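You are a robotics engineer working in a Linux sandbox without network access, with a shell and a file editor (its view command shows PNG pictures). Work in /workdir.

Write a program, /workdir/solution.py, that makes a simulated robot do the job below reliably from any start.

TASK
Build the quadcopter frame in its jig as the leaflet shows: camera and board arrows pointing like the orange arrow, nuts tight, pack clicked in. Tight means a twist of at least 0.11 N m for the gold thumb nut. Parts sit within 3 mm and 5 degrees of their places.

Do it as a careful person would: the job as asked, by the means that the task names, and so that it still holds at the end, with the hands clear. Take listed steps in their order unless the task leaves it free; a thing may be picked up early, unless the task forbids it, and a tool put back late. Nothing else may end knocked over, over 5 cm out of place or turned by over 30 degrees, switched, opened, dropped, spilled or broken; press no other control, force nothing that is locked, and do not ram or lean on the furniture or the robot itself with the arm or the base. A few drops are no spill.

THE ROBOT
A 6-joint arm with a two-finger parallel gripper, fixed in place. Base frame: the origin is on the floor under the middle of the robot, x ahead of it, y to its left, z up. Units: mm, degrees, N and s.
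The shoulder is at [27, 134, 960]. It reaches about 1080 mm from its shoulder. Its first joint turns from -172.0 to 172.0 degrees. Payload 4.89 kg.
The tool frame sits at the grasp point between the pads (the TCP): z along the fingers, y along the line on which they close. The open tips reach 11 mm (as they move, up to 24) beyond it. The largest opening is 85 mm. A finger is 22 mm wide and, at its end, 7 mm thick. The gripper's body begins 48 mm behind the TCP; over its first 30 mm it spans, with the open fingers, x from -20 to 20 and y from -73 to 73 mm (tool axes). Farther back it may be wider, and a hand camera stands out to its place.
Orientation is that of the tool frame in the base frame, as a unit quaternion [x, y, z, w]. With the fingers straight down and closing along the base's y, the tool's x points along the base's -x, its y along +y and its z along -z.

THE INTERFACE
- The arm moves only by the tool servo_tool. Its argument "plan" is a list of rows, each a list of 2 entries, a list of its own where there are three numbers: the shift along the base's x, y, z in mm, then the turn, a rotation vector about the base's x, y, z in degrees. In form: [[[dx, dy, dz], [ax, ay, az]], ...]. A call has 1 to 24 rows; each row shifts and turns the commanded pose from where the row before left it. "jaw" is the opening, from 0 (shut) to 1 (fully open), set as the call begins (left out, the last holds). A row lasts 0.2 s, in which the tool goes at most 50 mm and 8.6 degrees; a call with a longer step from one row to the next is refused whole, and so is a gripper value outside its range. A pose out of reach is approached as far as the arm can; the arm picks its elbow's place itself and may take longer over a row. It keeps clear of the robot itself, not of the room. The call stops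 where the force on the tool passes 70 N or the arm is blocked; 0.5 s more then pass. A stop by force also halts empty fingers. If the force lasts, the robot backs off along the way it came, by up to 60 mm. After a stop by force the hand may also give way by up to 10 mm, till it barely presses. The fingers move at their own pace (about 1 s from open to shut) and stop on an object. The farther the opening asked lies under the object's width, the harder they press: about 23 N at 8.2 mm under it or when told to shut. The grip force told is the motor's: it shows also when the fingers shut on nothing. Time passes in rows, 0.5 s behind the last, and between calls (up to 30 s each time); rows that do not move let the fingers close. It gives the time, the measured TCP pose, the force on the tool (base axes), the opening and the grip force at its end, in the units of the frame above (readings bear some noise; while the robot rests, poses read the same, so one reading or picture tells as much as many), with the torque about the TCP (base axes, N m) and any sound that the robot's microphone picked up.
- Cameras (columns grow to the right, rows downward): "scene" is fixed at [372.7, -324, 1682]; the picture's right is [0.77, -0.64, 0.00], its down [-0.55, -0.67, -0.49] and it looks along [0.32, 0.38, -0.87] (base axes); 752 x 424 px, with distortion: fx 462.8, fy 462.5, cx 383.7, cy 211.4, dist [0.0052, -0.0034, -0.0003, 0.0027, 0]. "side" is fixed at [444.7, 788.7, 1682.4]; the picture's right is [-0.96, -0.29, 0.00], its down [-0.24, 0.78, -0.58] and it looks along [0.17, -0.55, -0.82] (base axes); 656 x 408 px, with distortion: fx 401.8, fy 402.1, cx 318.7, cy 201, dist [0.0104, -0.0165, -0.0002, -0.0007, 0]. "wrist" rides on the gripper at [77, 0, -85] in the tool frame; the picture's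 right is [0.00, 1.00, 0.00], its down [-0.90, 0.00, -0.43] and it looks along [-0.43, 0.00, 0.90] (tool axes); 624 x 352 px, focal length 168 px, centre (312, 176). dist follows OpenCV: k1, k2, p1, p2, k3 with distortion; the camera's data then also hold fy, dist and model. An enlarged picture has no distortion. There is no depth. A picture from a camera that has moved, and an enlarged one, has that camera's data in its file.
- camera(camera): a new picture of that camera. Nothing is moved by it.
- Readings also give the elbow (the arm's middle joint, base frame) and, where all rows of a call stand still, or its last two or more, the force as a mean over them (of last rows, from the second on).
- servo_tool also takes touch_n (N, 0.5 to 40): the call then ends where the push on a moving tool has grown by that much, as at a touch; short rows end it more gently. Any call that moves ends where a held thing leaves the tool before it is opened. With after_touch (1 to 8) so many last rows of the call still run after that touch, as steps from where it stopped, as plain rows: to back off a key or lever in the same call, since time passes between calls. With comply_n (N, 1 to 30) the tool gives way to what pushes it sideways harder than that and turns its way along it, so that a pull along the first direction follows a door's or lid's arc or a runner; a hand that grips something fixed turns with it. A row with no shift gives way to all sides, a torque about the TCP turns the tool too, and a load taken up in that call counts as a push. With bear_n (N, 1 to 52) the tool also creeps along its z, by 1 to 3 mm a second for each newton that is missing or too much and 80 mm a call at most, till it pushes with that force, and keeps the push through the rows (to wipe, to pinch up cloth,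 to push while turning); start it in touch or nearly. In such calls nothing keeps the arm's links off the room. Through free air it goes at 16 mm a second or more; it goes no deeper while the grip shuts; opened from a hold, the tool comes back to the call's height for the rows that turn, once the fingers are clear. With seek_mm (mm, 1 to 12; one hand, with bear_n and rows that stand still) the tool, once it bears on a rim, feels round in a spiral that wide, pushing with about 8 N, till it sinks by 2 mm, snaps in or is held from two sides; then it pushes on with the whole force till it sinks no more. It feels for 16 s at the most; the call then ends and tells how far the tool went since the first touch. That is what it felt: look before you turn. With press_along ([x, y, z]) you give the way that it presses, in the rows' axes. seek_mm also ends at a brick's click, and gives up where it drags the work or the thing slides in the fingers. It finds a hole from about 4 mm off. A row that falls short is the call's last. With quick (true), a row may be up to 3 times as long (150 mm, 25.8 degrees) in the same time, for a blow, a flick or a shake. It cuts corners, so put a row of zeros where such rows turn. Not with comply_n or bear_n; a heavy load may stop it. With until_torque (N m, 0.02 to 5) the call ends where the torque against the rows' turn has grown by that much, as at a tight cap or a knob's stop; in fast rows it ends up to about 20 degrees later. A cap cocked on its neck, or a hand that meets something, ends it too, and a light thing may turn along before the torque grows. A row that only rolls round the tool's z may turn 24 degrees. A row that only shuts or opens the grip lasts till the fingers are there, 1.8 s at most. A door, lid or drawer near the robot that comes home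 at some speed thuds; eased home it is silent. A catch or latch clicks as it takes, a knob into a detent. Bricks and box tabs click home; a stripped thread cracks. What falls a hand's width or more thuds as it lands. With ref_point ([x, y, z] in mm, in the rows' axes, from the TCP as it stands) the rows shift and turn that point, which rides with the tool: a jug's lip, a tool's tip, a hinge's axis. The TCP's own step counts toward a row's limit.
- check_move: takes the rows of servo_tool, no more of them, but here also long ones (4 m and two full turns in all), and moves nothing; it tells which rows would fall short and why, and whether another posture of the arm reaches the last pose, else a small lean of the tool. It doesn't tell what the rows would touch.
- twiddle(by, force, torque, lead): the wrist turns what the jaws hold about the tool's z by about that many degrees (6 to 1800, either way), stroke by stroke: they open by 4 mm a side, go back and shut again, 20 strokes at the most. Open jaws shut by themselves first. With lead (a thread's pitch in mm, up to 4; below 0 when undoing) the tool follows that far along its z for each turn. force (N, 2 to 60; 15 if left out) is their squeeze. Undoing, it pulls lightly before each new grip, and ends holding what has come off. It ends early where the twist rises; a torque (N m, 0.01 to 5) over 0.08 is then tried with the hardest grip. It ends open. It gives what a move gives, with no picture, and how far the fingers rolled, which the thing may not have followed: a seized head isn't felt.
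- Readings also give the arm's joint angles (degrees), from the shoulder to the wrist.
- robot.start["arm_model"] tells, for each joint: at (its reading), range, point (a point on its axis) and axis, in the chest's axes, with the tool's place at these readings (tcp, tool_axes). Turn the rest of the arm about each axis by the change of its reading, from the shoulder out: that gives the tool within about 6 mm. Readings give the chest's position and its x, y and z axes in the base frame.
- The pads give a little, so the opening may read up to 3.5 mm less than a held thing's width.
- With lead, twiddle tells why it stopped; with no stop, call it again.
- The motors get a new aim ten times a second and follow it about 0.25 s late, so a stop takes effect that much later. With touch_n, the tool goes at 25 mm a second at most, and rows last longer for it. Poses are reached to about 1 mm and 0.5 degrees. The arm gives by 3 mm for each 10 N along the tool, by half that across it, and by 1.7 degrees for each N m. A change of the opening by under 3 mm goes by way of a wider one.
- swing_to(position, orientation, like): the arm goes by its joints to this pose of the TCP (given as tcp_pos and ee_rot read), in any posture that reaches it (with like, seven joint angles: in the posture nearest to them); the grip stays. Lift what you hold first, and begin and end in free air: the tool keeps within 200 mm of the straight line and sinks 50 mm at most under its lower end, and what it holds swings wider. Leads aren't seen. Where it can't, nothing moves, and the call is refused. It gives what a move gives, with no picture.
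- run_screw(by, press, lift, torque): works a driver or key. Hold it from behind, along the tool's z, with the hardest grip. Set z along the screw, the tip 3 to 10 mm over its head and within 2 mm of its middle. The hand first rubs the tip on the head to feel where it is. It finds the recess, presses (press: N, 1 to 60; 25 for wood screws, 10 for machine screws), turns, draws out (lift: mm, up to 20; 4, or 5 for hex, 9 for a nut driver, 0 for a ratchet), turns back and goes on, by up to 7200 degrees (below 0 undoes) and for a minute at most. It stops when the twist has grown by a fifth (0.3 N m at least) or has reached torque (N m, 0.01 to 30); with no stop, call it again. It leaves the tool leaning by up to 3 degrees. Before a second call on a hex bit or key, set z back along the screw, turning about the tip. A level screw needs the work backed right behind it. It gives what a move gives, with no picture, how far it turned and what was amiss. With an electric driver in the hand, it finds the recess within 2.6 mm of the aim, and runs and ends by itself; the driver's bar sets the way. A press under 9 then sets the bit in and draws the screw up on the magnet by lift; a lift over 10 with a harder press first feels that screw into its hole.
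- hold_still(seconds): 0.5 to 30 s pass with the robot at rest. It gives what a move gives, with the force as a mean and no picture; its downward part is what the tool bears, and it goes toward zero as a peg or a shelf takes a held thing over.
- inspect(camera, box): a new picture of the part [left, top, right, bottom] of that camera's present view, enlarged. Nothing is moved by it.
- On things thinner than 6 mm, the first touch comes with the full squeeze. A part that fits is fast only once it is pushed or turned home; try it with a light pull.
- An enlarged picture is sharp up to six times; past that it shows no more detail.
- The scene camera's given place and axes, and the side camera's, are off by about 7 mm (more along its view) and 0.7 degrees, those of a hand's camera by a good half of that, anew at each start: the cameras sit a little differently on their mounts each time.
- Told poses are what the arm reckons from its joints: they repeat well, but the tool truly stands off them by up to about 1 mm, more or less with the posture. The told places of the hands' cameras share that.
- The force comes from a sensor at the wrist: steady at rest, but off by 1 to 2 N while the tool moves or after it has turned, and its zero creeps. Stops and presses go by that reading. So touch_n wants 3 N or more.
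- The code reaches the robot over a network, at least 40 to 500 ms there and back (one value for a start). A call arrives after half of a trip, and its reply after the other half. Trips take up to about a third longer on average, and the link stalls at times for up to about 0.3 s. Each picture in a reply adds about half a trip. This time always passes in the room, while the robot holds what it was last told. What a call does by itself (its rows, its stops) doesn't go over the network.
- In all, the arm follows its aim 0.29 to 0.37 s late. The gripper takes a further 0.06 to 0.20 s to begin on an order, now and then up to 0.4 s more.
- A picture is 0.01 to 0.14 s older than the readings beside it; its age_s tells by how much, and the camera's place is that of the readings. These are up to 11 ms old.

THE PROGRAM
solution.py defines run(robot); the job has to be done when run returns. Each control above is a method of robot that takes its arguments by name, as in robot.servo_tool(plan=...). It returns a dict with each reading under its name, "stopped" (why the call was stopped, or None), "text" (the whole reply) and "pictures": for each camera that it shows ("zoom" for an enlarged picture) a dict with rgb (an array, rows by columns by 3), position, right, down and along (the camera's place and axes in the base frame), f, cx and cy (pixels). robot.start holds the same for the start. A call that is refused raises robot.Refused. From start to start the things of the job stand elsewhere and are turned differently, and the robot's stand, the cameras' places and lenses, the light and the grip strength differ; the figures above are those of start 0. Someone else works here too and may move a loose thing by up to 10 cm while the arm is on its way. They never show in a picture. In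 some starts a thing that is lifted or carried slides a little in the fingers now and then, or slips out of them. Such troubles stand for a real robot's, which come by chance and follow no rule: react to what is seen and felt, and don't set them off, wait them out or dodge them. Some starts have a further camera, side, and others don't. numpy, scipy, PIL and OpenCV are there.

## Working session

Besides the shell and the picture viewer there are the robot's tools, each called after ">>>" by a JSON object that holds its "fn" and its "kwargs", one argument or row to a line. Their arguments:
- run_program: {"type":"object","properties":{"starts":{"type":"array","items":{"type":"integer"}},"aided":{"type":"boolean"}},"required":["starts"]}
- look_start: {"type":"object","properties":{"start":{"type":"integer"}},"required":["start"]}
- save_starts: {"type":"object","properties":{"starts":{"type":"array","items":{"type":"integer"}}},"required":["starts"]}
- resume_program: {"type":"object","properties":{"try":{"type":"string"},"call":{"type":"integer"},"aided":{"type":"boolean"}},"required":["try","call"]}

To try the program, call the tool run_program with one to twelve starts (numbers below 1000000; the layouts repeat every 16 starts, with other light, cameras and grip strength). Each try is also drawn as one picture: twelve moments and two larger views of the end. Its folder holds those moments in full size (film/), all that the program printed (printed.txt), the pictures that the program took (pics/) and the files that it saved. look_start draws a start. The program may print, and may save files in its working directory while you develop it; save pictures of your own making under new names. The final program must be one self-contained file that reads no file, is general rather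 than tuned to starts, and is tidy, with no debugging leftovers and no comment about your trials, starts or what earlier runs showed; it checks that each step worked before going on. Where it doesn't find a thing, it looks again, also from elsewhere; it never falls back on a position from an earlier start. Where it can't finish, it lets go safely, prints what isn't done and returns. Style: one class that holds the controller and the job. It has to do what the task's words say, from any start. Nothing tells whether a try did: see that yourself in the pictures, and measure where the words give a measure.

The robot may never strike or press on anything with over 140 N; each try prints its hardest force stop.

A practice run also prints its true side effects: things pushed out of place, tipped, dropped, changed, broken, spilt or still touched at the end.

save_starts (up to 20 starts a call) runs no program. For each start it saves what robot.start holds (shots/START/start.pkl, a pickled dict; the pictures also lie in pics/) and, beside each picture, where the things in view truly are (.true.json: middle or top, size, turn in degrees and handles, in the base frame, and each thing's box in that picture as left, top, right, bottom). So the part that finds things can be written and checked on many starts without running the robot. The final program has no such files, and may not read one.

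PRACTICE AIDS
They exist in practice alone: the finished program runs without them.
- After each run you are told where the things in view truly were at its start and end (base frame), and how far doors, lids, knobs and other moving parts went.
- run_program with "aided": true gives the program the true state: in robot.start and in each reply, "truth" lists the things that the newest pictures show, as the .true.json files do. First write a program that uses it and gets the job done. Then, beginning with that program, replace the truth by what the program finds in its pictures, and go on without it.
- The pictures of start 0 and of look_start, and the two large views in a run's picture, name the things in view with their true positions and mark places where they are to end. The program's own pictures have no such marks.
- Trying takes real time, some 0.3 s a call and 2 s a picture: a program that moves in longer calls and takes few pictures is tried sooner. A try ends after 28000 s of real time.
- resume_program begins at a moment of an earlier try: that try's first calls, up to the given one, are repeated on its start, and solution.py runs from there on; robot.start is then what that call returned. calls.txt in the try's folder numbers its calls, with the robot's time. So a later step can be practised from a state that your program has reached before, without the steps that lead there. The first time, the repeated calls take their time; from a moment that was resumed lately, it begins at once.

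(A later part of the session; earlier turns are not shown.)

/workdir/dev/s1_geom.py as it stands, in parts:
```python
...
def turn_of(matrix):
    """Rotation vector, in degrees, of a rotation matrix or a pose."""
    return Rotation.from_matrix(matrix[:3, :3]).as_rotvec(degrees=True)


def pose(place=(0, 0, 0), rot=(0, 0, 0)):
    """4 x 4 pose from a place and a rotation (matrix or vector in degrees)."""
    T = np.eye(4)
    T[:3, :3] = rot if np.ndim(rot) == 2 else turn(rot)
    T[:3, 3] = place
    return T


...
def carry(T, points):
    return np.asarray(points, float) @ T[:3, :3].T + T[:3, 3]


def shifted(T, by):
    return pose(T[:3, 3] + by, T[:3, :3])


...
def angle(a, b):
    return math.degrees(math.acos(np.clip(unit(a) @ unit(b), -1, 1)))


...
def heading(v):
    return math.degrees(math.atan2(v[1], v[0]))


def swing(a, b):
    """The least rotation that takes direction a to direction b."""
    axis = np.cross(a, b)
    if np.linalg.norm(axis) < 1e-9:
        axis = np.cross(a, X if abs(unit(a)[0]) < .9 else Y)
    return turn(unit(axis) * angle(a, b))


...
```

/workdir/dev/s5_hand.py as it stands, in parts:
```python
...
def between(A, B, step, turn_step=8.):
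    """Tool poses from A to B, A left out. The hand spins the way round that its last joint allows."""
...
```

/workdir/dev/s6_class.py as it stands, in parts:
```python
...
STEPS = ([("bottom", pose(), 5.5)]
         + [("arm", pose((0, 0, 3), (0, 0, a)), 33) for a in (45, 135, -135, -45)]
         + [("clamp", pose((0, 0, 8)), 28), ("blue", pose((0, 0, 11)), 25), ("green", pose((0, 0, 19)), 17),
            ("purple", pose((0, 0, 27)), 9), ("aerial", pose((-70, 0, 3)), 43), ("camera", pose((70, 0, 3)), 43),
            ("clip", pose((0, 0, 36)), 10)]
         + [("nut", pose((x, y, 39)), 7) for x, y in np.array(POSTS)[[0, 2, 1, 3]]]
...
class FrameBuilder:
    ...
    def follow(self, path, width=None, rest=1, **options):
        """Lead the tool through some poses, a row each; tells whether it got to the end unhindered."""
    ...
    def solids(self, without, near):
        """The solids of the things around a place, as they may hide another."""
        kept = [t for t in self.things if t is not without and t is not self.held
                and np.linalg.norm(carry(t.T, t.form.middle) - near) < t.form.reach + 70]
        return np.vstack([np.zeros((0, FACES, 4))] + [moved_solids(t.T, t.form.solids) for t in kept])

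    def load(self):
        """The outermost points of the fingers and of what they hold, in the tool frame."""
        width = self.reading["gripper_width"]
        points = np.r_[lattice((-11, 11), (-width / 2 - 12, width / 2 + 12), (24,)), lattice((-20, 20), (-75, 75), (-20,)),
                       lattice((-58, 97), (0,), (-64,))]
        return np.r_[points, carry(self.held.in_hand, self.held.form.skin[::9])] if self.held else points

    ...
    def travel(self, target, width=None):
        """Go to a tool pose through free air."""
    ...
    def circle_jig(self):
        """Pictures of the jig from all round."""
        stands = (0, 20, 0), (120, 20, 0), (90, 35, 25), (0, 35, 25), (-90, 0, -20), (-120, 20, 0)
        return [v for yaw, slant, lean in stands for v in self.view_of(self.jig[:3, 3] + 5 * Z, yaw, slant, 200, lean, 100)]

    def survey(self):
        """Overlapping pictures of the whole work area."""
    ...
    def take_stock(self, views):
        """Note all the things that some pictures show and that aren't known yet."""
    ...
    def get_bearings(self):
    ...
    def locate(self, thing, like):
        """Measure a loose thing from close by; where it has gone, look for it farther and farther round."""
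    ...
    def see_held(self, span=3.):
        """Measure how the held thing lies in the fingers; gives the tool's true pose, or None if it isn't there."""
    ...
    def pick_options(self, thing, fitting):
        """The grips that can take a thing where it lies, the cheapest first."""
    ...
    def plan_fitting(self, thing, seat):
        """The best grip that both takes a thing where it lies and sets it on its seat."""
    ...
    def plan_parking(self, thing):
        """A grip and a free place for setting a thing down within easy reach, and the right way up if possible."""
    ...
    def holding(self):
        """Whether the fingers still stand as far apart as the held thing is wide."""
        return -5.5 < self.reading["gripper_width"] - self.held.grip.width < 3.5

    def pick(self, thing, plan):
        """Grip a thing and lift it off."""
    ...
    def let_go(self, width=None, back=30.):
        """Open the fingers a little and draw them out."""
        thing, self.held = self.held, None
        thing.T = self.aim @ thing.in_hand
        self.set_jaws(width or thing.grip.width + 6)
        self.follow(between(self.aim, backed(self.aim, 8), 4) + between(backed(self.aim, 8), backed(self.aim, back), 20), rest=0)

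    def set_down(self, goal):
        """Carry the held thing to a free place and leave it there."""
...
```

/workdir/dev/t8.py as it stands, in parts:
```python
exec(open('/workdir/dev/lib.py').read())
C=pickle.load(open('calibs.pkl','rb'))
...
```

```bash
cd /workdir; cat dev/s6_class.py
```

```text
# ---------------------------------------------------------------- the job

FIXTURES = ("leaflet", "board tray"), ("arm tray", "plate tray")
PARTS = {"bottom": 1, "clip": 1, "clamp": 1, "blue": 1, "green": 1, "purple": 1, "camera": 1, "aerial": 1,
         "pack": 1, "arm": 4, "nut": 4}

# The leaflet's steps: the part, its seat on the bottom plate, and how far over that it first meets its guides.
STEPS = ([("bottom", pose(), 5.5)]
         + [("arm", pose((0, 0, 3), (0, 0, a)), 33) for a in (45, 135, -135, -45)]
         + [("clamp", pose((0, 0, 8)), 28), ("blue", pose((0, 0, 11)), 25), ("green", pose((0, 0, 19)), 17),
            ("purple", pose((0, 0, 27)), 9), ("aerial", pose((-70, 0, 3)), 43), ("camera", pose((70, 0, 3)), 43),
            ("clip", pose((0, 0, 36)), 10)]
         + [("nut", pose((x, y, 39)), 7) for x, y in np.array(POSTS)[[0, 2, 1, 3]]]
         + [("pack", pose((0, 0, 39)), 11)])


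class FrameBuilder:
    """Finds the parts with the wrist camera and builds them into the jig, one by one."""

    def __init__(self, robot):
        self.robot = robot
        self.forms, self.grips = all_shapes(), all_grips()
        self.reading = robot.start
        self.aim = self.tool()
        self.mount = MOUNT
        self.things = []
        self.jig = self.frame = self.held = None
        self.floor = 740.
        self.done = 0

    # ------------------------------------------------------------ moving

    def call(self, name, **arguments):
        reply = getattr(self.robot, name)(**arguments)
        if "tcp_pos" in reply:
            self.reading = reply
        return reply

    def tool(self):
        return pose(self.reading["tcp_pos"], Rotation.from_quat(self.reading["ee_rot"]).as_matrix())

    def follow(self, path, width=None, rest=1, **options):
        """Lead the tool through some poses, a row each; tells whether it got to the end unhindered."""
        path = list(path) or [self.aim]
        path += [path[-1]] * rest
        if width is not None:
            options["jaw"] = float(np.clip(width / OPEN, 0, 1))
        for first in range(0, len(path), 24):
            part = path[first:first + 24]
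            plan = [[(B[:3, 3] - A[:3, 3]).tolist(), turn_of(B @ inv(A)).tolist()] for A, B in zip([self.aim] + part, part)]
            stopped = self.call("servo_tool", plan=plan, **options)["stopped"]
            self.aim = part[-1]
            if stopped:
                self.aim = self.tool()
                return False
        if np.greater(apart(self.aim, self.tool()), (3, 2)).any() and np.linalg.norm(self.reading["contact_force"]) < 3:
            self.aim = self.tool()
        return True

    def move(self, target, step=45., **options):
        return self.follow(between(self.aim, target, step), **options)

    def set_jaws(self, width):
        self.follow([], width, rest=0)

    def skins(self, without=()):
        """Surface points of all that is known on the table."""
        kept = [t for t in self.things if t is not self.held and all(t is not w for w in without)]
        return np.vstack([np.zeros((0, 3))] + [carry(t.T, t.form.skin) for t in kept])

    def solids(self, without, near):
        """The solids of the things around a place, as they may hide another."""
        kept = [t for t in self.things if t is not without and t is not self.held
                and np.linalg.norm(carry(t.T, t.form.middle) - near) < t.form.reach + 70]
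        return np.vstack([np.zeros((0, FACES, 4))] + [moved_solids(t.T, t.form.solids) for t in kept])

    def load(self):
        """The outermost points of the fingers and of what they hold, in the tool frame."""
        width = self.reading["gripper_width"]
        points = np.r_[lattice((-11, 11), (-width / 2 - 12, width / 2 + 12), (24,)), lattice((-20, 20), (-75, 75), (-20,)),
                       lattice((-58, 97), (0,), (-64,))]
        return np.r_[points, carry(self.held.in_hand, self.held.form.skin[::9])] if self.held else points

    def route(self, target):
        """A way to a tool pose: up, over all that lies between, clear of the leaflet, and down."""
        points, load = self.skins(), self.load()
        low = points[points[:, 2] < self.floor + 100]
        tall = np.vstack([np.zeros((0, 3))] + [carry(t.T, t.form.skin) for t in self.things if t.kind == "leaflet"])
        pulled = [shifted(T, -self.jig[:3, 1] * max(0, carry(inv(self.jig), T[:3, 3])[1] + 40)) for T in (self.aim, target)]
        for vias in ([], pulled[:1], pulled[1:], pulled):
            stops = [self.aim] + vias + [target]
            level = [self.aim] + [T for A, B in zip(stops, stops[1:]) for T in between(A, B, 30)]
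            cruise = -np.inf
            for T in level:
                own = carry(T, load)
                under = low[((low[:, :2] > own[:, :2].min(0) - 12) & (low[:, :2] < own[:, :2].max(0) + 12)).all(1)]
                cruise = max(cruise, under[:, 2].max(initial=self.floor + 30) + 14 + T[2, 3] - own[:, 2].min())
            raised = [shifted(T, max(0, cruise - T[2, 3]) * Z) for T in stops]
            stops = [self.aim] + raised + [target]
            legs = [between(A, B, 45 if k else 30) for k, (A, B) in enumerate(zip(stops, stops[1:])) if max(apart(A, B)) > .01]
            over = [T for A, B in zip(raised, raised[1:]) for T in between(A, B, 30)][:-1]
            if all(posture(T).stretch < 812 and room(T, hand_boxes(0, OPEN), tall, -np.inf) > 5
                   and np.linalg.norm(carry(T, load)[:, None] - tall[::3], axis=2).min(initial=99) > 8 for T in over):
                break
        return [T for leg in legs for T in leg + leg[-1:]]

    def travel(self, target, width=None):
        """Go to a tool pose through free air."""
        for _ in range(2):
            if self.follow(self.route(target), width):
                return True
            if self.held and not self.holding():
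                return False
            self.move(shifted(self.aim, 35 * Z), 15)
        raise RuntimeError("the arm's way is blocked")

    # ------------------------------------------------------------ looking

    def picture(self, points, pad=8.):
        """An enlarged wrist picture that holds some points, with pad mm around them."""
        whole = make_view(np.zeros((352, 624, 0)), self.aim @ self.mount, 168.2, 312, 176)
        pixels = project(whole, points)
        pad *= whole.f / np.linalg.norm(points.mean(0) - whole.camera[:3, 3])
        low, high = pixels.min(0) - pad, pixels.max(0) + pad
        half = np.clip(((high - low) / whole.size).max(), 1 / 6, .99) * whole.size / 2
        middle = np.clip((low + high) / 2, half + .1, whole.size - half - .1)
        p = self.call("inspect", camera="wrist", box=[*map(float, middle - half), *map(float, middle + half)])["pictures"]["zoom"]
        axes = Rotation.from_matrix(np.c_[p["right"], p["down"], p["along"]]).as_matrix()
        tool = pose(p["position"], axes) @ inv(MOUNT)
        hand = moved_solids(tool, hand_solids(self.reading["gripper_width"]))
        view = make_view(p["rgb"], tool @ self.mount, p["f"], p["cx"], p["cy"], hand)
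        view.tool = tool
        return view

    def view_of(self, point, yaw, slant, height, lean, half):
        """A picture of the table around a point, from a height over it and at a slant; the tool leans towards it."""
        R = turn(yaw * Z) @ turn(-lean * Y) @ DOWN
        eye = point + turn(yaw * Z) @ (-height * math.tan(math.radians(slant)), 0, height)
        target = pose(eye - R @ MOUNT[:3, 3], R)
        if not posture(target).within:
            return []
        if self.things:
            self.travel(target)
        elif not self.move(target):
            raise RuntimeError("the arm's way is blocked")
        return [self.picture(point[None], half)]

    def find_jig(self):
        self.move(pose(self.aim[:3, 3] * (1, 1, 0) + 1120 * Z, self.aim[:3, :3]), width=OPEN)
        form, views = self.forms["jig"], []
        for places in (((560, 250), (560, -100)), ((680, -400), (680, 75), (680, 550))):
            for x, y in places:
                views += self.view_of(np.array([x + 170., y, self.floor]), 0, 27, 450, 15, 190)
            for floor in self.floor + np.array([0, -20, 20, -40, 40]):
                found = search(sweep(views, (400, -700), (1150, 800), floor), form, views, 8)[0]
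                if found.merit > .36:
                    self.jig = found.T
                    return
        raise RuntimeError("the jig is not in sight")

    def calibrate(self, views):
        """Fit the jig's pose and the camera's true seat on the hand together."""
        form, error = self.forms["jig"], np.zeros(6)
        stiffness = np.diag(1 / np.array([30.] * 6 + [5.] * 3 + [1.] * 3) ** 2)
        for span in (8, 8, 6, 4, 2.5, 1.5, 1, .7, .7):
            found = []
            for view in views:
                view.camera = view.tool @ self.mount
                m = measure(view, form, self.jig, span)
                if m:
                    g, R = m.J[:, :3], view.camera[:3, :3]
                    m.J = np.c_[m.J, -g @ R, -np.radians(np.cross(m.points - view.camera[:3, 3], g)) @ R]
                    found.append(m)
            m = joined(found)
            step, _ = settle(m, m.J, span * np.array([.5, .5, .4, .33, .27, .22]), stiffness, np.r_[np.zeros(6), -error])
            self.jig, error = nudged(self.jig, step[:6], carry(self.jig, form.middle)), error + step[6:]
            self.mount = MOUNT @ pose(error[:3], error[3:])
        self.floor = self.jig[2, 3] - 6

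    def circle_jig(self):
        """Pictures of the jig from all round."""
        stands = (0, 20, 0), (120, 20, 0), (90, 35, 25), (0, 35, 25), (-90, 0, -20), (-120, 20, 0)
        return [v for yaw, slant, lean in stands for v in self.view_of(self.jig[:3, 3] + 5 * Z, yaw, slant, 200, lean, 100)]

    def survey(self):
        """Overlapping pictures of the whole work area."""
        views, yaw = [], heading(self.jig[:3, 1])
        for y, xs in ((-170, (-375, -125, 125, 375)), (170, (375, 125, -125, -375)), (0, (-450, -225, 450, 225, 0))):
            slant = max(0, math.degrees(math.atan2(y + 40, 310)))
            for x in xs:
                views += self.view_of(carry(self.jig, (x, y, 0)), yaw, slant, 310, max(0, slant - 10), 141)
        return views

    def add(self, kind, T, loose=True):
        thing = SimpleNamespace(kind=kind, form=self.forms[kind], T=T, loose=loose, in_hand=None, grip=None)
        self.things.append(thing)
        return thing

    def crowded(self, form, T, without=None):
        """Whether a thing at pose T would be inside a known part."""
        points = carry(T, form.skin[::3])
        for other in self.things:
            if other is not without and other.kind in PARTS and other is not self.held:
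                mine, theirs = carry(T, form.middle), carry(other.T, other.form.middle)
                gaps = np.linalg.norm(points[:, None] - carry(other.T, other.form.skin[::2]), axis=2).min(1) \
                    if np.linalg.norm(mine - theirs) < form.reach + other.form.reach else np.array([99])
                if (gaps < 5).mean() > .4:
                    return True
        return False

    def recognise(self, views, kinds):
        """Look for as many things of some kinds as are missing, and note them."""
        reach = abs(self.jig[:3, :3]) @ (620, 320, 0)
        grid = sweep(views, self.jig[:3, 3] - reach, self.jig[:3, 3] + reach, self.floor)
        fits = [(found, kind) for kind in kinds if self.missing(kind)
                for found in search(grid, self.forms[kind], views, 8 + 4 * PARTS.get(kind, 1))]
        for found, kind in sorted(fits, key=lambda pair: -pair[0].merit):
            form, loose = self.forms[kind], kind in PARTS
            if self.missing(kind) and found.merit > (.27 if loose else .2) and not (loose and self.crowded(form, found.T)):
                level = self.floor + (0 if kind == "leaflet" else 6)
                self.add(kind, found.T if loose else shifted(found.T, (level - found.T[2, 3]) * Z), loose)
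                claim(views, form, found.T, kind == "leaflet")

    def missing(self, kind):
        return sum(t.kind == kind for t in self.things) < PARTS.get(kind, 1)

    def take_stock(self, views):
        """Note all the things that some pictures show and that aren't known yet."""
        for view in views:
            view.camera = view.tool @ self.mount
        for thing in self.things:
            claim(views, thing.form, thing.T, thing.kind == "leaflet")
        for kinds in (*FIXTURES, list(PARTS)[:-2], list(PARTS)[-2:]):
            if any(map(self.missing, kinds)):
                self.recognise(views, kinds)

    def get_bearings(self):
        self.find_jig()
        wide = self.survey()
        close = self.circle_jig()
        self.calibrate(wide[-1:] + close)
        self.add("jig", self.jig, False)
        self.frame = self.jig @ pose(9.7 * Z)
        self.take_stock(wide + close[::3])

    def vantages(self, point, like):
        """Two free tool poses from which the camera sees a point from different sides, turned nearly like a pose."""
        points, boxes, options = self.skins(), hand_boxes(0, OPEN), []
        outward = unit((point - SHOULDER) * (1, 1, 0))
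        turns = [turn(lean * np.cross(outward, Z)) @ turn(yaw * Z) @ DOWN for lean in (0, 15, 30, 42) for yaw in range(0, 360, 30)]
        for R in [like[:3, :3]] + turns:
            T = pose(point, R)
            options.append((len(between(like, pose(like[:3, 3], R), 99)) + lean_of(T) / 10 * (R is not like[:3, :3]), len(options), T))
        for _, _, T in sorted(options):
            for back in (62, 85, 115):
                shifts = (0, 0), (-77, 0), (-30, 65), (-30, -65), (10, 70), (10, -70)
                free = [V for V in (T @ pose((x, y, -back)) for x, y in shifts)
                        if posture(V).within and room(V, boxes, points, self.floor) > 10]
                if len(free) > 1 and apart(free[0], backed(T, back))[0] < 1:
                    return free[1], free[0]
        return ()

    def rest_pose(self, thing, T):
        """Of the poses in which a thing looks the same, one that has its top up and, for a nut, its y level."""
        centre = thing.form.middle
        if thing.kind in ("nut", "clamp", "pack") and T[2, 2] < 0:
            T = T @ nudged(pose(), np.r_[0, 0, 0, 180, 0, 0], centre)
        return T @ pose(rot=heading(T[2, :2]) * Z) if thing.kind == "nut" else T

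    def best_fit(self, thing, views, half):
        """The best fit of a thing in some close pictures: near where it was, or else within half mm of that."""
        form, centre = thing.form, carry(thing.T, thing.form.middle)
        others = self.solids(thing, centre)

        def refined(T):
            found = fit(form, T, views, 5, form.slack, others)
            found = max(found, fit(form, found.T, views, 2.5, form.slack, others), key=lambda f: f.score)
            stands_out = max(1. if how.tint in ("dark", "copper") else tinted(form, how, found.T, views) for how in form.ways)
            found.merit = found.score * min(1, stands_out / .7) * min(1, found.seen / form.reach / 4) \
                * (carry(found.T, form.skin)[:, 2].min() > self.floor - 3) * (not self.crowded(form, found.T, thing))
            return found

        best = refined(thing.T)
        if best.merit < .6 or thing.kind == "nut":
            grid = sweep(views, centre - half - form.reach, centre + half + form.reach, self.floor)
            starts = [f.T for f in search(grid, form, views, 8, others)[:4]]
            if thing.kind == "nut":
                middle = carry(max(map(refined, starts), key=lambda f: f.merit).T, form.middle)
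                starts += [pose(middle - R @ form.middle, R) for a in (0, 35, 90) for b in range(0, 360 if a else 1, 30 if a > 40 else 60)
                           for R in [turn(b * Z) @ turn(a * X)]]
            best = max([best, *map(refined, starts)], key=lambda f: f.merit)
        return best

    def locate(self, thing, like):
        """Measure a loose thing from close by; where it has gone, look for it farther and farther round."""
        for attempt in range(3):
            centre, views = carry(thing.T, thing.form.middle), []
            for T in self.vantages(centre, like):
                self.travel(T, OPEN)
                views.append(self.picture(carry(thing.T, thing.form.skin), 14))
            found = self.best_fit(thing, views, 25) if views else None
            if found and found.merit > .44:
                gone = np.linalg.norm(carry(found.T, thing.form.middle) - centre)
                thing.T = self.rest_pose(thing, found.T)
                if gone < 14:
                    return True
                continue
            yaw, views = heading(self.jig[:3, 1]), []
            slant = max(0, math.degrees(math.atan2(carry(inv(self.jig), centre)[1] + 40, 300)))
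            for aside in (-20, 20):
                views += self.view_of(centre + aside * 4 * self.jig[:3, 0], yaw, slant + 5, 300, max(0, slant - 5), 150)
            for other in self.things:
                if other is not thing:
                    claim(views, other.form, other.T, other.kind == "leaflet")
            fits = search(sweep(views, centre - 230, centre + 230, self.floor), thing.form, views, 14) if views else []
            fits = [f for f in fits if f.merit > .3 and not self.crowded(thing.form, f.T, thing)]
            if not fits:
                break
            thing.T = fits[0].T
        self.things = [t for t in self.things if t is not thing]
        return False

    def see_held(self, span=3.):
        """Measure how the held thing lies in the fingers; gives the tool's true pose, or None if it isn't there."""
        thing = self.held
        view = self.picture(carry(self.aim @ thing.in_hand, thing.form.skin), 5)
        T = view.tool @ thing.in_hand
        others = self.solids(thing, carry(T, thing.form.middle))
        found = fit(thing.form, T, [view], span, (1.5, 1, .7, 1.5, 3, 2), others, axes=view.tool[:3, :3])
        if found.score < .5:
            starts = [view.tool @ pose((x, 0, z), (0, a, 0)) @ thing.in_hand
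                      for x, z, a in lattice((-5, 0, 5), (-3, 0, 4), (-12, 0, 12))]
            found = max([found] + [fit(thing.form, T, [view], 5, (5, 1, 4, 3, 12, 3), others, axes=view.tool[:3, :3])
                                   for T in starts], key=lambda f: f.score)
        if found.score < .36:
            return None
        thing.in_hand = inv(view.tool) @ found.T
        return view.tool

    # ------------------------------------------------------------ gripping

    def surroundings(self, thing, T):
        """The floor and the points that the hand must avoid round a thing at pose T, the thing's own among them."""
        own, points = carry(T, thing.form.skin), self.skins([thing])
        lowest, centre = own[:, 2].min(), carry(T, thing.form.middle)
        points = points[np.linalg.norm(points - centre, axis=1) < np.where(points[:, 2] > self.floor + 25, 450, 170)]
        points[abs(points[:, 2] - lowest) < 1.3, 2] = lowest
        return np.r_[points, own], lowest if abs(lowest - self.floor) < 2.5 else self.floor

    def reach_into(self, grip, T, around, gap, steepest=46):
        """How far past its spot a grip can reach on a thing at pose T; None if that isn't enough."""
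        tool = T @ grip.T
        if lean_of(tool) > steepest or not posture(tool).within or not posture(backed(tool, 25)).within:
            return None
        depth = min(grip.depth, room(tool, hand_boxes(grip.width, min(OPEN, grip.width + 2 * gap)), *around) - .3)
        return depth if depth >= grip.least else None

    def pick_options(self, thing, fitting):
        """The grips that can take a thing where it lies, the cheapest first."""
        around, options = self.surroundings(thing, thing.T), []
        for grip in self.grips[thing.kind]:
            if grip.fitting or not fitting:
                for gap, price in ((7, 0), (4, .4), (2.5, 1)):
                    depth = self.reach_into(grip, thing.T, around, gap)
                    if depth is not None:
                        cost = (grip.cost + price + (lean_of(thing.T @ grip.T) / 35) ** 2
                                + 2 * (grip.depth - depth) / (grip.depth - grip.least))
                        options.append(SimpleNamespace(grip=grip, depth=depth, gap=gap, cost=cost))
        return sorted(options, key=lambda option: option.cost)

    def plan_fitting(self, thing, seat):
        """The best grip that both takes a thing where it lies and sets it on its seat."""
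        period, best = 30 if thing.kind == "nut" else thing.form.period, None
        seats = [seat @ pose(rot=a * Z) for a in range(0, 360, period)]
        arounds = [self.surroundings(thing, T) for T in seats]
        for option in self.pick_options(thing, True):
            if best and option.cost > best.cost:
                break
            grip = option.grip
            for T, around in zip(seats, arounds):
                depth = self.reach_into(grip, T, around, 3)
                if depth is None:
                    continue
                last = posture(T @ grip.T).last
                cost = (option.cost + grip.pitch / 8 + 2 * max(0, option.depth - depth) / (grip.depth - grip.least)
                        + abs(last - posture(thing.T @ grip.T).last) / 900 + abs(last) / 900
                        + 1.5 * (thing.kind == "arm" and grip.T[0, 0] > 0))
                if not best or cost < best.cost:
                    best = SimpleNamespace(grip=grip, depth=min(depth, option.depth), gap=option.gap, cost=cost, goal=T)
        return best

    def free_places(self, thing, R):
        """Poses in which a thing, turned by R and then about the vertical, lies by itself on the bare table."""
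        taken = np.ones((260, 620), np.uint8)
        taken[:8], taken[-25:], taken[:, :20], taken[:, -20:] = 0, 0, 0, 0
        origin = np.array([-620, -262])
        for other in self.things:
            if other is not thing:
                outline = (carry(inv(self.jig) @ other.T, other.form.skin)[:, :2] - origin) / 2
                cv2.fillConvexPoly(taken, cv2.convexHull(outline.astype(np.int32)), 0)
        clearance = 2 * cv2.distanceTransform(taken, cv2.DIST_L2, 3)
        spots, here, places = lattice(range(-560, 561, 16), range(-230, 130, 12)), carry(thing.T, thing.form.middle), []
        for yaw in range(0, 360, 30):
            T = pose(rot=self.jig[:3, :3] @ turn(yaw * Z) @ R)
            own = carry(T, thing.form.skin - thing.form.middle)
            cells = ((spots[:, None] + (own[::6] @ self.jig[:3, :2]) - origin) / 2).astype(int).clip(0, (619, 259))
            gaps = clearance[cells[..., 1], cells[..., 0]].min(1)
            centres = carry(self.jig, at_height(spots, 0)) * (1, 1, 0) + (self.floor - own[:, 2].min()) * Z
            costs = (np.linalg.norm(centres - here, axis=1) / 400 - np.minimum(gaps, 36) / 12
                     + np.maximum(np.linalg.norm((centres - SHOULDER)[:, :2], axis=1) - 800, 0) / 20)
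            for k in [k for k in np.argsort(costs) if gaps[k] > 10][:12:3]:
                places.append((costs[k], shifted(T, centres[k] - T[:3, :3] @ thing.form.middle)))
        return [T for _, T in sorted(places, key=lambda pair: pair[0])]

    def plan_parking(self, thing):
        """A grip and a free place for setting a thing down within easy reach, and the right way up if possible."""
        upright = turn(-33 * Y) if thing.kind == "aerial" else np.eye(3)
        options, up = self.pick_options(thing, False), thing.T[2, :3]
        attitudes = [swing(turn(unit(np.cross(upright[2], up)) * a) @ upright[2], Z) for a in (0, 12, 22)]
        if angle(up, upright[2]) > 60:
            attitudes.append(swing(up, Z))
        for R in attitudes:
            places = self.free_places(thing, R)[:24]
            arounds, best = [self.surroundings(thing, T) for T in places], None
            for option in options:
                grip = option.grip
                lean = angle(R @ grip.T[:3, 2], -Z)
                cost = option.cost + (lean / 35) ** 2
                if lean > 46 or best and cost > best.cost:
                    continue
                for rank, (T, around) in enumerate(zip(places, arounds)):
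                    drop = shifted(T, (0 if R is attitudes[-1] and len(attitudes) > 3 else 1.5 * (lean > 20)) * Z)
                    depth = self.reach_into(grip, drop, around, 4)
                    if depth is not None:
                        cost += rank / 20 + 2 * max(0, option.depth - depth) / (grip.depth - grip.least)
                        if not best or cost < best.cost:
                            best = SimpleNamespace(grip=grip, depth=min(depth, option.depth), gap=option.gap, cost=cost, goal=drop)
                        break
            if best:
                return best
        return None

    def holding(self):
        """Whether the fingers still stand as far apart as the held thing is wide."""
        return -5.5 < self.reading["gripper_width"] - self.held.grip.width < 3.5

    def pick(self, thing, plan):
        """Grip a thing and lift it off."""
        grip = plan.grip
        tool = backed(thing.T @ grip.T, -plan.depth)
        width = min(OPEN, grip.width + 2 * plan.gap)
        top = ((tool[:3, 3] - carry(thing.T, thing.form.skin)) @ tool[:3, 2]).max() + tip(width)
        start = backed(tool, min(top, 45) + 10)
        if np.less(apart(self.aim, start), (45, 8)).all():
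            self.move(start, width=width, rest=3)
        else:
            self.travel(start, width)
        self.set_jaws(width)
        path = between(start, backed(tool, 5), 5)
        if not self.follow(path + between(path[-1], tool, 1.7), rest=2, touch_n=7) and apart(self.aim, tool)[0] > 2.5:
            self.move(start, 15)
            return False
        self.set_jaws(max(0, grip.width - 14))
        thing.grip, thing.in_hand, self.held = grip, inv(self.aim) @ thing.T, thing
        if self.holding():
            self.move(shifted(self.aim, 14 * Z), 5, touch_n=12)
            if self.holding() and self.see_held() is not None:
                return True
            self.move(shifted(self.aim, (tool[2, 3] + 1 - self.aim[2, 3]) * Z), 3, touch_n=4)
        self.let_go(width)
        return False

    def let_go(self, width=None, back=30.):
        """Open the fingers a little and draw them out."""
        thing, self.held = self.held, None
        thing.T = self.aim @ thing.in_hand
        self.set_jaws(width or thing.grip.width + 6)
        self.follow(between(self.aim, backed(self.aim, 8), 4) + between(backed(self.aim, 8), backed(self.aim, back), 20), rest=0)

    def set_down(self, goal):
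        """Carry the held thing to a free place and leave it there."""
        thing = self.held
        tool = goal @ inv(thing.in_hand)
        if self.travel(shifted(tool, 12 * Z)) and self.holding():
            self.follow(between(self.aim, shifted(tool, 4 * Z), 4) + between(shifted(tool, 4 * Z), shifted(tool, -.5 * Z), 1.2), touch_n=3.5)
        self.let_go(thing.grip.width + 8)
        if thing.T[2, 3] > goal[2, 3] + 8:
            thing.T = shifted(thing.T, (self.floor - carry(thing.T, thing.form.skin)[:, 2].min()) * Z)
```

```bash
cd /workdir; cat dev/lib.py; cat dev/mini.py; cat solution.py; ls dev runs | head -150
```

```text
import sys,os,json,glob,time,pickle
sys.path.insert(0,'/workdir/dev')
import u as U
PAR=json.load(open('/workdir/dev/par.json')) if os.path.exists('/workdir/dev/par.json') else {}
USED={}
def P(name,default):
    USED[name]=PAR.get(name,default); return USED[name]
for _f in sorted(glob.glob('/workdir/dev/s[0-6]_*.py')): exec(compile(open(_f).read(),_f,'exec'))
def told(p):
    C=np.array([p['right'],p['down'],p['along']]).T; u_,_,vt=np.linalg.svd(C); return pose(p['position'],u_@vt)
def vw(p,x=np.zeros(6)):
    v=make_view(p['rgb'],told(p)@pose(x[:3],x[3:]),p['f'],p['cx'],p['cy']); v.told=told(p); return v
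def draw(view,items,scale=1,others=None):
    im=cv2.resize(view.rgb,None,fx=scale,fy=scale,interpolation=cv2.INTER_CUBIC)
    for form,T in items:
        r,pts,px,n,w=outline_in(view,form,T,others)
        for p,nn in zip(px*scale-.5,n):
            t=np.array([nn[1],-nn[0]])*.8
            cv2.line(im,tuple(((p-t)*16).astype(int)),tuple(((p+t)*16).astype(int)),(0,255,0),1,cv2.LINE_AA,4)
    return im
def crop(view,form,T,scale=2,pad=8):
    im=draw(view,[(form,T)],scale); px=project(view,carry(T,form.skin))*scale
    lo=np.maximum(px.min(0)-pad*scale,0).astype(int);hi=(px.max(0)+pad*scale).astype(int)
    return im[lo[1]:hi[1],lo[0]:hi[0]]
def tile(ims,path,W=1500):
    rows=[];cur=[];w=0
    for i in ims:
        if i.size==0: continue
        if cur and w+i.shape[1]>W: rows.append(cur);cur=[];w=0
        cur.append(i);w+=i.shape[1]
    rows.append(cur);W=max(sum(i.shape[1] for i in r) for r in rows)
    g=np.zeros((sum(max(i.shape[0] for i in r) for r in rows),W,3),np.uint8);y=0
    for r in rows:
        x=0
        for i in r: g[y:y+i.shape[0],x:x+i.shape[1]]=i;x+=i.shape[1]
        y+=max(i.shape[0] for i in r)
    cv2.imwrite(path,g[:,:,::-1])
np.set_printoptions(suppress=True,linewidth=200,precision=2)
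S=all_shapes()
def run_of(L): return f'012_start{16+L}' if L<4 else f'013_start{L}'
def loadL(L):
    run='/workdir/runs/'+run_of(L);G=json.load(open(run+'/log.json')); out=[]
    for e,f in zip(G,sorted(glob.glob(run+'/pics/*zoom.png'))):
        p=U.load(f); p.update(e); out.append(p)
    return out
NAMES={'studded':'bottom','motor':'arm','red':'clamp','blue s':'blue','green':'green','purple':'purple','orange':'camera','blue a':'aerial','clip':'clip','gold':'nut','yellow':'pack'}
def kind_of(n): return [v for k,v in NAMES.items() if n.startswith(k)][0]
def truthL(L):
    out={}
    for s in (L,L+16):
      for f in glob.glob(f'/workdir/shots/{s}/pics/*.true.json'):
        for t in json.load(open(f))['things']: out[t['name'],tuple(t['centre'])]=dict(t,kind=kind_of(t['name']))
    return list(out.values())
def jig0(L):
    th=[t for t in truthL(L) if t['kind']=='clamp'][0];R=turn((0,0,th['yaw']+90));J=np.array(th['centre'])-R@[70,-202,0];J[2]=746
    return pose(J,(0,0,th['yaw']))
def calib(V,T,form,x=np.zeros(6)):
    x=x.copy()
    for span in (8,6,4,2.5,1.5,1,.7,.7):
        ms=[]
        for v in V:
            v.camera=v.told@pose(x[:3],x[3:]); m=measure(v,form,T,span)
            if m is None: continue
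            g=m.J[:,:3];R=v.camera[:3,:3]
            m.J=np.c_[m.J,-g@R,-np.radians(np.cross(m.points-v.camera[:3,3],g))@R]; ms.append(m)
        m=joined(ms);K=np.diag(1/np.r_[[30.]*6,[5.]*3,[1.]*3]**2)
        st,H=settle(m,m.J,span*np.array([.5,.5,.4,.33,.27,.22]),K,np.r_[np.zeros(6),-x])
        T=nudged(T,st[:6],carry(T,form.middle));x=x+st[6:]
    return x,T,np.sqrt(np.diag(np.linalg.inv(H)))
def mosaic(V,T,Sc=1.25,z=0,box=(-600,600,-320,340),grid=True):
  xs,ys=np.meshgrid(np.arange(box[0],box[1],1/Sc),np.arange(box[3],box[2],-1/Sc))
  W=carry(T,np.stack([xs,ys,0*xs+z],-1));out=np.zeros(xs.shape+(3,),np.uint8);best=np.full(xs.shape,1e9)
  for v in V:
    q=project(v,W);r=cv2.remap(v.rgb,(q-.5).astype(np.float32),None,cv2.INTER_CUBIC)
    d=np.linalg.norm(W-v.camera[:3,3],axis=-1);d[(q<1).any(-1)|(q>v.size-1).any(-1)]=2e9
    m=d<best;out[m]=r[m];best[m]=d[m]
  if grid:
    for a in range(-600,600,grid*50):
        c=int((a-box[0])*Sc)
        if 0<=c<out.shape[1]: out[::5,c]=(255,255,0);cv2.putText(out,str(a),(c+1,10),0,.35,(255,0,255),1)
    for a in range(-300,440,grid*50):
        c=int((box[3]-a)*Sc)
        if 0<=c<out.shape[0]: out[c,::5]=(255,255,0);cv2.putText(out,str(a),(1,c-1),0,.35,(255,0,255),1)
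  return out
import numpy as np, json, os, time
from scipy.spatial.transform import Rotation as Ro
DOWN=np.diag([-1.,1,-1])
def Rz(a): return Ro.from_euler('z',a,degrees=True).as_matrix()
def Ry(a): return Ro.from_euler('y',a,degrees=True).as_matrix()
def Rx(a): return Ro.from_euler('x',a,degrees=True).as_matrix()
class Mini:
    def __init__(s,robot):
        s.r=robot; s.st=robot.start; s.log=[]; s.n=0
    def call(s,name,**k):
        r=getattr(s.r,name)(**k); s.n+=1
        if 'tcp_pos' in r: s.st=r
        return r
    def go(s,p,R,jaw=None):
        p0=np.array(s.st['tcp_pos']);R0=Ro.from_quat(s.st['ee_rot']).as_matrix()
        y0=np.degrees(np.arctan2(-R0[0,1],R0[1,1])); y1=np.degrees(np.arctan2(-R[0,1],R[1,1]))
        T0=Ro.from_matrix(Rz(-y0)@R0); T1=Ro.from_matrix(Rz(-y1)@R)
        w=(T1*T0.inv()).as_rotvec()
        d=np.array(p)-p0
        n=int(max(np.linalg.norm(d)/45,(abs(y1-y0)+np.degrees(np.linalg.norm(w)))/8,1)+1)
        Rs=[Ro.from_matrix(Rz(y0+(y1-y0)*t))*Ro.from_rotvec(w*t)*T0 for t in np.linspace(0,1,n+1)]
        rows=[[list(d/n),list((Rs[i+1]*Rs[i].inv()).as_rotvec(degrees=True))] for i in range(n)]+[[[0,0,0],[0,0,0]]]*2
        for i in range(0,len(rows),24):
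            s.call('servo_tool',plan=rows[i:i+24],**({} if jaw is None else {'jaw':jaw}))
            if s.st['stopped']: print('STOP',s.st['text'])
    def zoom(s,X,half,tag):
        R=Ro.from_quat(s.st['ee_rot']).as_matrix()
        c=np.array(s.st['tcp_pos'])+R@[77,0,-85]
        v=R.T@(np.array(X)-c)
        z=v@[-.431,0,.902]; u=312+168.2*v[1]/z; w=176+168.2*(v@[-.902,0,-.431])/z
        h=max(168.2*half/z,29.3); 
        h=min(h,175);w=np.clip(w,h,352-h);u=np.clip(u,h*624/352,624-h*624/352)
        box=[u-h*624/352,w-h,u+h*624/352,w+h]
        r=s.call('inspect',camera='wrist',box=[float(max(0,round(b,2))) for b in box])
        s.log.append(dict(n=s.n,tag=tag,tcp=s.st['tcp_pos'],q=s.st['ee_rot'],j=s.st['joint angles'],w=s.st['gripper_width']))
        json.dump(s.log,open('log.json','w'))
        return r
    def view(s,X,yaw,obl,h,half,tag,tilt=0):
        # camera h above X, obliqueness obl (deg)
        R=Rz(yaw)@Ry(-tilt)@DOWN
        cam=np.array(X)+Rz(yaw)@[-h*np.tan(np.radians(obl)),0,h]
        s.go(cam-R@[77,0,-85],R)
        return s.zoom(X,half,tag)
import sys,re,glob; sys.path.insert(0,'/workdir/dev')
from mini import *
def run(robot):
    m=Mini(robot); t0=time.time()
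    S=int(re.search(r'start(\d+)',os.getcwd()).group(1))%16
    th=[t for f in glob.glob(f'/workdir/shots/{S}/pics/*.true.json') for t in json.load(open(f))['things'] if t['name'].startswith('red')][0]
    a=th['yaw']+90; R=Rz(a)
    J=np.array(th['centre'])-R@[70,-202,0]; J[2]=746
    p=np.array(m.st['tcp_pos']); m.go([p[0],p[1],max(p[2],1060)],DOWN)
    for y in (250,-100):
        m.go([560,y,1150],Ry(-15)@DOWN)
        m.call('inspect',camera='wrist',box=[182,60,442,206.7]); m.log.append(dict(tag='over'))
    for xr,ys in ((-170,(-375,-125,125,375)),(0,(450,225,0,-225,-450)),(170,(-375,-125,125,375))):
        for yr in ys:
            obl=max(0,np.degrees(np.arctan((xr+40)/310)))
            m.view(J+R@[xr,yr,0],a,obl,310,141,'survey',tilt=max(0,obl-10))
    m.view(J+[0,0,5],0,0,310,140,'jig0')
    for yaw,obl,tilt in [(0,20,0),(120,20,0),(0,35,25),(90,35,25),(-90,0,-20),(-120,20,0)]:
        m.view(J+[0,0,5],yaw,obl,200,100,'jig',tilt=tilt)
    print(m.st['time_s'],time.time()-t0)
dev:
__pycache__
calibs.pkl
gtarms.pkl
joint.py
lib.py
mini.py
objT.pkl
obs.pkl
obs2.pkl
old_s2_shape_params.txt
par.json
rect.py
s0_head.py
s1_geom.py
s2_shape.py
s3_see.py
s4_find.py
s5_hand.py
s6_class.py
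t1.py
t10.py
t2.py
t3.py
t4.py
t5.py
t6.py
t7.py
t8.py
t9.py
u.py
world0.pkl
world1.pkl
world10.pkl
world11.pkl
world12.pkl
world13.pkl
world14.pkl
world15.pkl
world2.pkl
world3.pkl
world4.pkl
world5.pkl
world6.pkl
world7.pkl
world8.pkl
world9.pkl
x11.npy
xs.pkl

runs:
002_start1
003_start0
004_start0
005_start0
006_start0
007_start0
008_start4
009_start0
011_start12
012_start16
012_start17
012_start18
012_start19
013_start10
013_start11
013_start12
013_start13
013_start14
013_start15
013_start4
013_start5
013_start6
013_start7
013_start8
013_start9
```

View /workdir/start0/pics/000_scene.png

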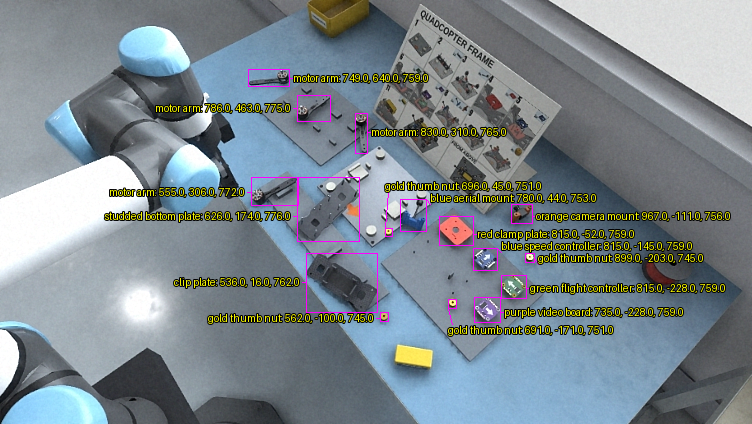

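```bash
cd /workdir/dev; cat > s7_job.py <<'EOF'

    # ------------------------------------------------------------ building

    def loose_ones(self, kind):
        """The parts of a kind that are still to be built in; the table is searched anew if none is known."""
        for _ in range(3):
            found = [t for t in self.things if t.kind == kind and t.loose]
            if found:
                return found
            self.take_stock(self.survey())
        raise RuntimeError(f"no {kind} is to be found")

    def look_at(self, thing):
        """Measure a thing from where it would be gripped."""
        options = self.pick_options(thing, True) or self.pick_options(thing, False)
        like = thing.T @ options[0].grip.T if options else self.aim
        return self.locate(thing, like)

    def park(self, thing):
        """Move a thing to a free place on the table."""
        plan = self.plan_parking(thing)
        if plan and self.pick(thing, plan):
            self.set_down(plan.goal)
        return plan is not None

    def on_jig(self, thing):
        return thing.loose and (abs(carry(inv(self.jig) @ thing.T, thing.form.skin)[:, :2]) < (104, 96)).all(1).any()

    def clear_jig(self):
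        """Take all the parts but the bottom plate off the jig, the uppermost first."""
        for _ in range(16):
            others = [t for t in self.things if self.on_jig(t) and t.kind != "bottom"]
            if not others:
                return
            thing = max(others, key=lambda t: carry(t.T, t.form.skin)[:, 2].min())
            if self.look_at(thing) and self.on_jig(thing):
                self.park(thing)
        raise RuntimeError("the jig could not be cleared")

    def line_up(self, target):
        """Bring the held thing to a pose by sight."""
        for _ in range(4):
            tool = self.see_held()
            if tool is None:
                return False
            have = tool @ self.held.in_hand
            if self.held.kind == "nut":
                target = pose(target[:3, 3], swing(have[:3, 2], target[:3, 2]) @ have[:3, :3])
            error = carry(target, self.held.form.skin) - carry(have, self.held.form.skin)
            self.note("line up", target @ inv(have), have, target)
            if abs(error[:, :2]).max() < .35:
                break
            end = target @ inv(have) @ self.aim
            self.follow(between(self.aim, shifted(end, 4 * Z), 5) + between(shifted(end, 4 * Z), end, 2), rest=2)
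        return True

    def insert(self, goal, entry):
        """Lower the held thing over its guides on to its seat; tells whether it got there."""
        thing = self.held
        hover = shifted(goal, (entry + 2.5) * Z)
        if not self.travel(hover @ inv(thing.in_hand)) or not self.holding() or not self.line_up(hover):
            return False
        top = self.aim
        end = shifted(top, -(entry + 4) * Z)
        self.follow(between(top, end, 1.5), touch_n=5)
        self.note("inserted", self.aim[2, 3] - top[2, 3] + entry + 2.5)
        return self.aim[2, 3] < end[2, 3] + 3

    def measure_frame(self, bottom):
        """Measure the bottom plate as it lies in the jig."""
        views = self.circle_jig()
        found = fit(bottom.form, self.frame, views, 2.5, (1, 1, 1, .3, .3, 1), self.solids(bottom, self.frame[:3, 3]))
        self.note("frame", found.score, inv(self.frame) @ found.T)
        bottom.T = self.frame = found.T

    def fit_part(self, kind, seat, entry):
        """Fetch a part and put it in its place."""
        for _ in range(8):
            goal = self.frame @ seat
            plans = [(self.plan_fitting(t, goal), t) for t in self.loose_ones(kind)]
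            plan, thing = min(plans, key=lambda pair: pair[0].cost if pair[0] else 99)
            if not (self.locate(thing, thing.T @ plan.grip.T) if plan else self.look_at(thing)):
                continue
            plan = self.plan_fitting(thing, goal)
            if plan is None:
                self.park(thing)
            elif self.pick(thing, plan):
                if not self.insert(plan.goal, entry):
                    raise RuntimeError("insertion failed")
                self.let_go()
                thing.T, thing.loose = plan.goal, False
                return thing
        raise RuntimeError(f"the {kind} could not be fitted")

    def build(self):
        if not self.things:
            self.get_bearings()
            self.checkpoint()
        if not self.done:
            self.clear_jig()
            self.checkpoint()
        for kind, seat, entry in STEPS[self.done:]:
            thing = self.fit_part(kind, seat, entry)
            if kind == "bottom":
                self.measure_frame(thing)
            self.done += 1
            self.checkpoint()

    def note(self, *a):
        pass

    def checkpoint(self):
        pass
EOF
cat > tail_dev.py <<'EOF'


# ======== development harness (not part of the final file)
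import os, pickle, time, json, traceback, functools
np.set_printoptions(suppress=True, linewidth=200, precision=2)
STATE = ("aim", "mount", "things", "jig", "frame", "held", "floor", "done")
CFG = json.load(open('/workdir/dev/cfg.json')) if os.path.exists('/workdir/dev/cfg.json') else {}


def fmt(a):
    if isinstance(a, np.ndarray) and a.shape == (4, 4):
        return f"[{a[:3, 3].round(2)} {turn_of(a).round(1)}]"
    if isinstance(a, SimpleNamespace):
        if hasattr(a, "kind"):
            return f"<{a.kind} {carry(a.T, a.form.middle).round(1)} yaw {heading(a.T[:3, 0]):.0f} tilt {angle(a.T[:3, 2], Z):.0f}>"
        if hasattr(a, "grip"):
            return f"<plan w{a.grip.width} at{a.grip.T[:3, 3].round(0)} pitch{a.grip.pitch} d{a.depth:.1f} gap{a.gap} c{a.cost:.1f}>"
        if hasattr(a, "score"):
            return f"<fit {a.score:.2f} m{getattr(a, 'merit', 0):.2f} seen{a.seen:.0f} {fmt(a.T)}>"
        return "<..>"
    if isinstance(a, float):
        return f"{a:.2f}"
    if isinstance(a, (list, tuple)):
        return "(" + ",".join(fmt(x) for x in a[:5]) + ")"
    return str(a)


class Dev(FrameBuilder):
    n = 0
    level = 0
    pics = 0

    def note(self, *a):
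        open("log.txt", "a").write(f"{self.n:4d} {self.reading['time_s']:6.1f} " + "  " * self.level + " ".join(fmt(x) for x in a) + "\n")

    def call(self, name, **k):
        r = super().call(name, **k)
        self.n += 1
        if name != "inspect":
            extra = {a: b for a, b in k.items() if a not in ("plan", "jaw")}
            lines = [l for l in r["text"].split("\n") if not l.startswith(("time_s", "tcp_pos", "ee_rot", "contact_force", "wrist_torque", "gripper_", "joint", "elbow", "chest"))]
            if r.get("stopped") or extra or "sound" in r["text"] or "heard" in r["text"]:
                self.note("*", name, extra, "z%.2f" % r["tcp_pos"][2], "F", np.array(r["contact_force"]), "M", np.array(r["wrist_torque"]), "w", r["gripper_width"], "|", " / ".join(lines)[:400])
        return r

    def picture(self, *a, **k):
        v = super().picture(*a, **k)
        v.n = self.n
        pickle.dump(dict(rgb=cv2.imencode(".png", v.rgb)[1], tool=v.tool, camera=v.camera, f=v.f, c=v.c, width=self.reading["gripper_width"],
                         held=self.held and (self.held.kind, self.held.in_hand), things=[(t.kind, t.T) for t in self.things if t is not self.held]),
                    open(f"v{self.n:04d}.pkl", "wb"))
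        return v

    def checkpoint(self):
        state = {k: v for k, v in vars(self).items() if k not in ("robot", "forms", "grips", "reading")}
        forms = [t.form for t in self.things]
        for t in self.things:
            t.form = None
        pickle.dump(state, open(f"state{self.n}.pkl", "wb"))
        for t, f in zip(self.things, forms):
            t.form = f
        self.note("CHECKPOINT", self.n, "done", self.done, "cpu %.0f" % time.process_time())
        if self.done >= CFG.get("stop", 99):
            raise RuntimeError("dev stop")


def traced(name):
    f = getattr(FrameBuilder, name)

    @functools.wraps(f)
    def g(self, *a, **k):
        before = [fmt(x) for x in a]
        self.level += 1
        try:
            r = f(self, *a, **k)
        finally:
            self.level -= 1
        self.note(name, *before, "->", r, *([a[0]] if name == "locate" else []), *([self.held.in_hand] if name == "see_held" else []))
        return r
    setattr(Dev, name, g)


for _n in ("locate", "best_fit", "pick", "plan_parking", "see_held", "insert", "park", "fit_part", "set_down", *CFG.get("trace", ())):
    if hasattr(FrameBuilder, _n):
        traced(_n)


def run(robot):
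    b = Dev(robot)
    if robot.start["time_s"] > 1:
        vars(b).update(pickle.load(open(CFG["state"], "rb")))
        b.level = 0
        for t in b.things:
            t.form = b.forms[t.kind]
    try:
        if CFG.get("exp"):
            exec(open(CFG["exp"]).read(), globals(), {"b": b, "self": b})
        else:
            b.work() if hasattr(b, "work") else b.build()
    except Exception:
        print(traceback.format_exc()[-900:])
        b.note(traceback.format_exc())
    print("done", b.done, "calls", b.n, "time", b.reading["time_s"], "cpu", time.process_time())
EOF
cat > build.py <<'EOF'
import glob,sys,json
src="".join(open(f).read()+("\n" if not f.endswith(('s6_class.py','s7_job.py')) else "") for f in sorted(glob.glob('/workdir/dev/s[0-7]_*.py')))
cfg=dict(a.split('=',1) for a in sys.argv[1:])
if 'final' in cfg:
    open('/workdir/solution.py','w').write(src+open('/workdir/dev/tail_final.py').read())
else:
    if 'stop' in cfg: cfg['stop']=int(cfg['stop'])
    if 'trace' in cfg: cfg['trace']=cfg['trace'].split(',')
    if 'state' in cfg:
        r,n=cfg['state'].split(':'); cfg['state']=glob.glob(f'/workdir/runs/{r}*/state{n}.pkl')[0]
    json.dump(cfg,open('/workdir/dev/cfg.json','w'))
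    open('/workdir/solution.py','w').write(src+open('/workdir/dev/tail_dev.py').read())
compile(open('/workdir/solution.py').read(),'solution.py','exec')
EOF
python - <<'EOF'
import re
s=open('/workdir/dev/lib.py').read()
s=s.replace("for _f in sorted(glob.glob('/workdir/dev/s[0-6]_*.py')): exec(compile(open(_f).read(),_f,'exec'))","for _f in sorted(glob.glob('/workdir/dev/s[0-5]_*.py')): exec(compile(open(_f).read(),_f,'exec'))\nexec(compile(open('/workdir/dev/s6_class.py').read()+open('/workdir/dev/s7_job.py').read(),'/workdir/dev/s6_class.py','exec'))")
open('/workdir/dev/lib.py','w').write(s)
EOF
python build.py stop=2
python -c "
import pickle;w=pickle.load(open('world0.pkl','rb'));print(type(w));print(w if not isinstance(w,(list,tuple)) else [ (type(x), x[0] if isinstance(x,tuple) else '') for x in w][:4])"; cat t8.py
```

```text
<class 'list'>
[(<class 'tuple'>, 'leaflet'), (<class 'tuple'>, 'board tray'), (<class 'tuple'>, 'arm tray'), (<class 'tuple'>, 'plate tray')]
exec(open('/workdir/dev/lib.py').read())
C=pickle.load(open('calibs.pkl','rb'))
ims=[]
for L in eval(sys.argv[1]):
    x,T=C[L];V=[vw(p,x) for p in loadL(L) if p['tag'] in('survey','jig0')];t=time.time()
    tr=truthL(L);items=[];s=f'L{L}: '
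    sw=lambda: sweep(V,T[:3,3]-(310,620,0),T[:3,3]+(320,620,0),T[2,3]-6)
    claim(V,S['jig'],T);stage=[['leaflet','board tray'],['arm tray','plate tray'],['clamp','blue','green','purple','camera','aerial','clip','bottom','pack'],['arm','nut']]
    W=[]
    for ks in stage:
      g=sw()
      for k in ks:
        f=S[k];n={'arm':4,'nut':4}.get(k,1)
        F=search(g,f,V,8+4*n);keep=[]
        for r in F:
            c=carry(r.T,f.middle);j=carry(inv(T),c)
            if all(np.linalg.norm(c-carry(q.T,f.middle))>f.reach*.6 for q in keep): keep.append(r)
        s+=f' {k}'
        for i,r in enumerate(keep[:n+1]):
            c=carry(r.T,f.middle);d=min([np.linalg.norm(c-t['centre']) for t in tr if t['kind']==k] or [-1])
            s+=(f' {r.merit*100:.0f}' if i<n else f'/{r.merit*100:.0f}')+(f'!d{d:.0f}' if i<n and d>3 and k!='aerial' or i<n and d>8 or i==n and 0<d<8 else '')
        items+=[(f,r.T) for r in keep[:n]];W+=[(k,r.T) for r in keep[:n]]
        for r in keep[:n]: claim(V,f,r.T,k=='leaflet')
    print(s,f'{time.time()-t:.0f}s',flush=True)
    pickle.dump(W,open(f'/workdir/dev/world{L}.pkl','wb'))
    im=mosaic(V,T,.64,4,grid=0)
    for f,Tt in items:
        q=carry(inv(T)@Tt,f.edges[:,:3]);q=((q[:,:2]-(-600,340))*(.64,-.64)).astype(int)
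        q=q[(q>=0).all(1)&(q<im.shape[1::-1]).all(1)];im[q[:,1],q[:,0]]=(0,255,0)
    cv2.imwrite(f'/tmp/m{L}.png',im[:,:,::-1])
```

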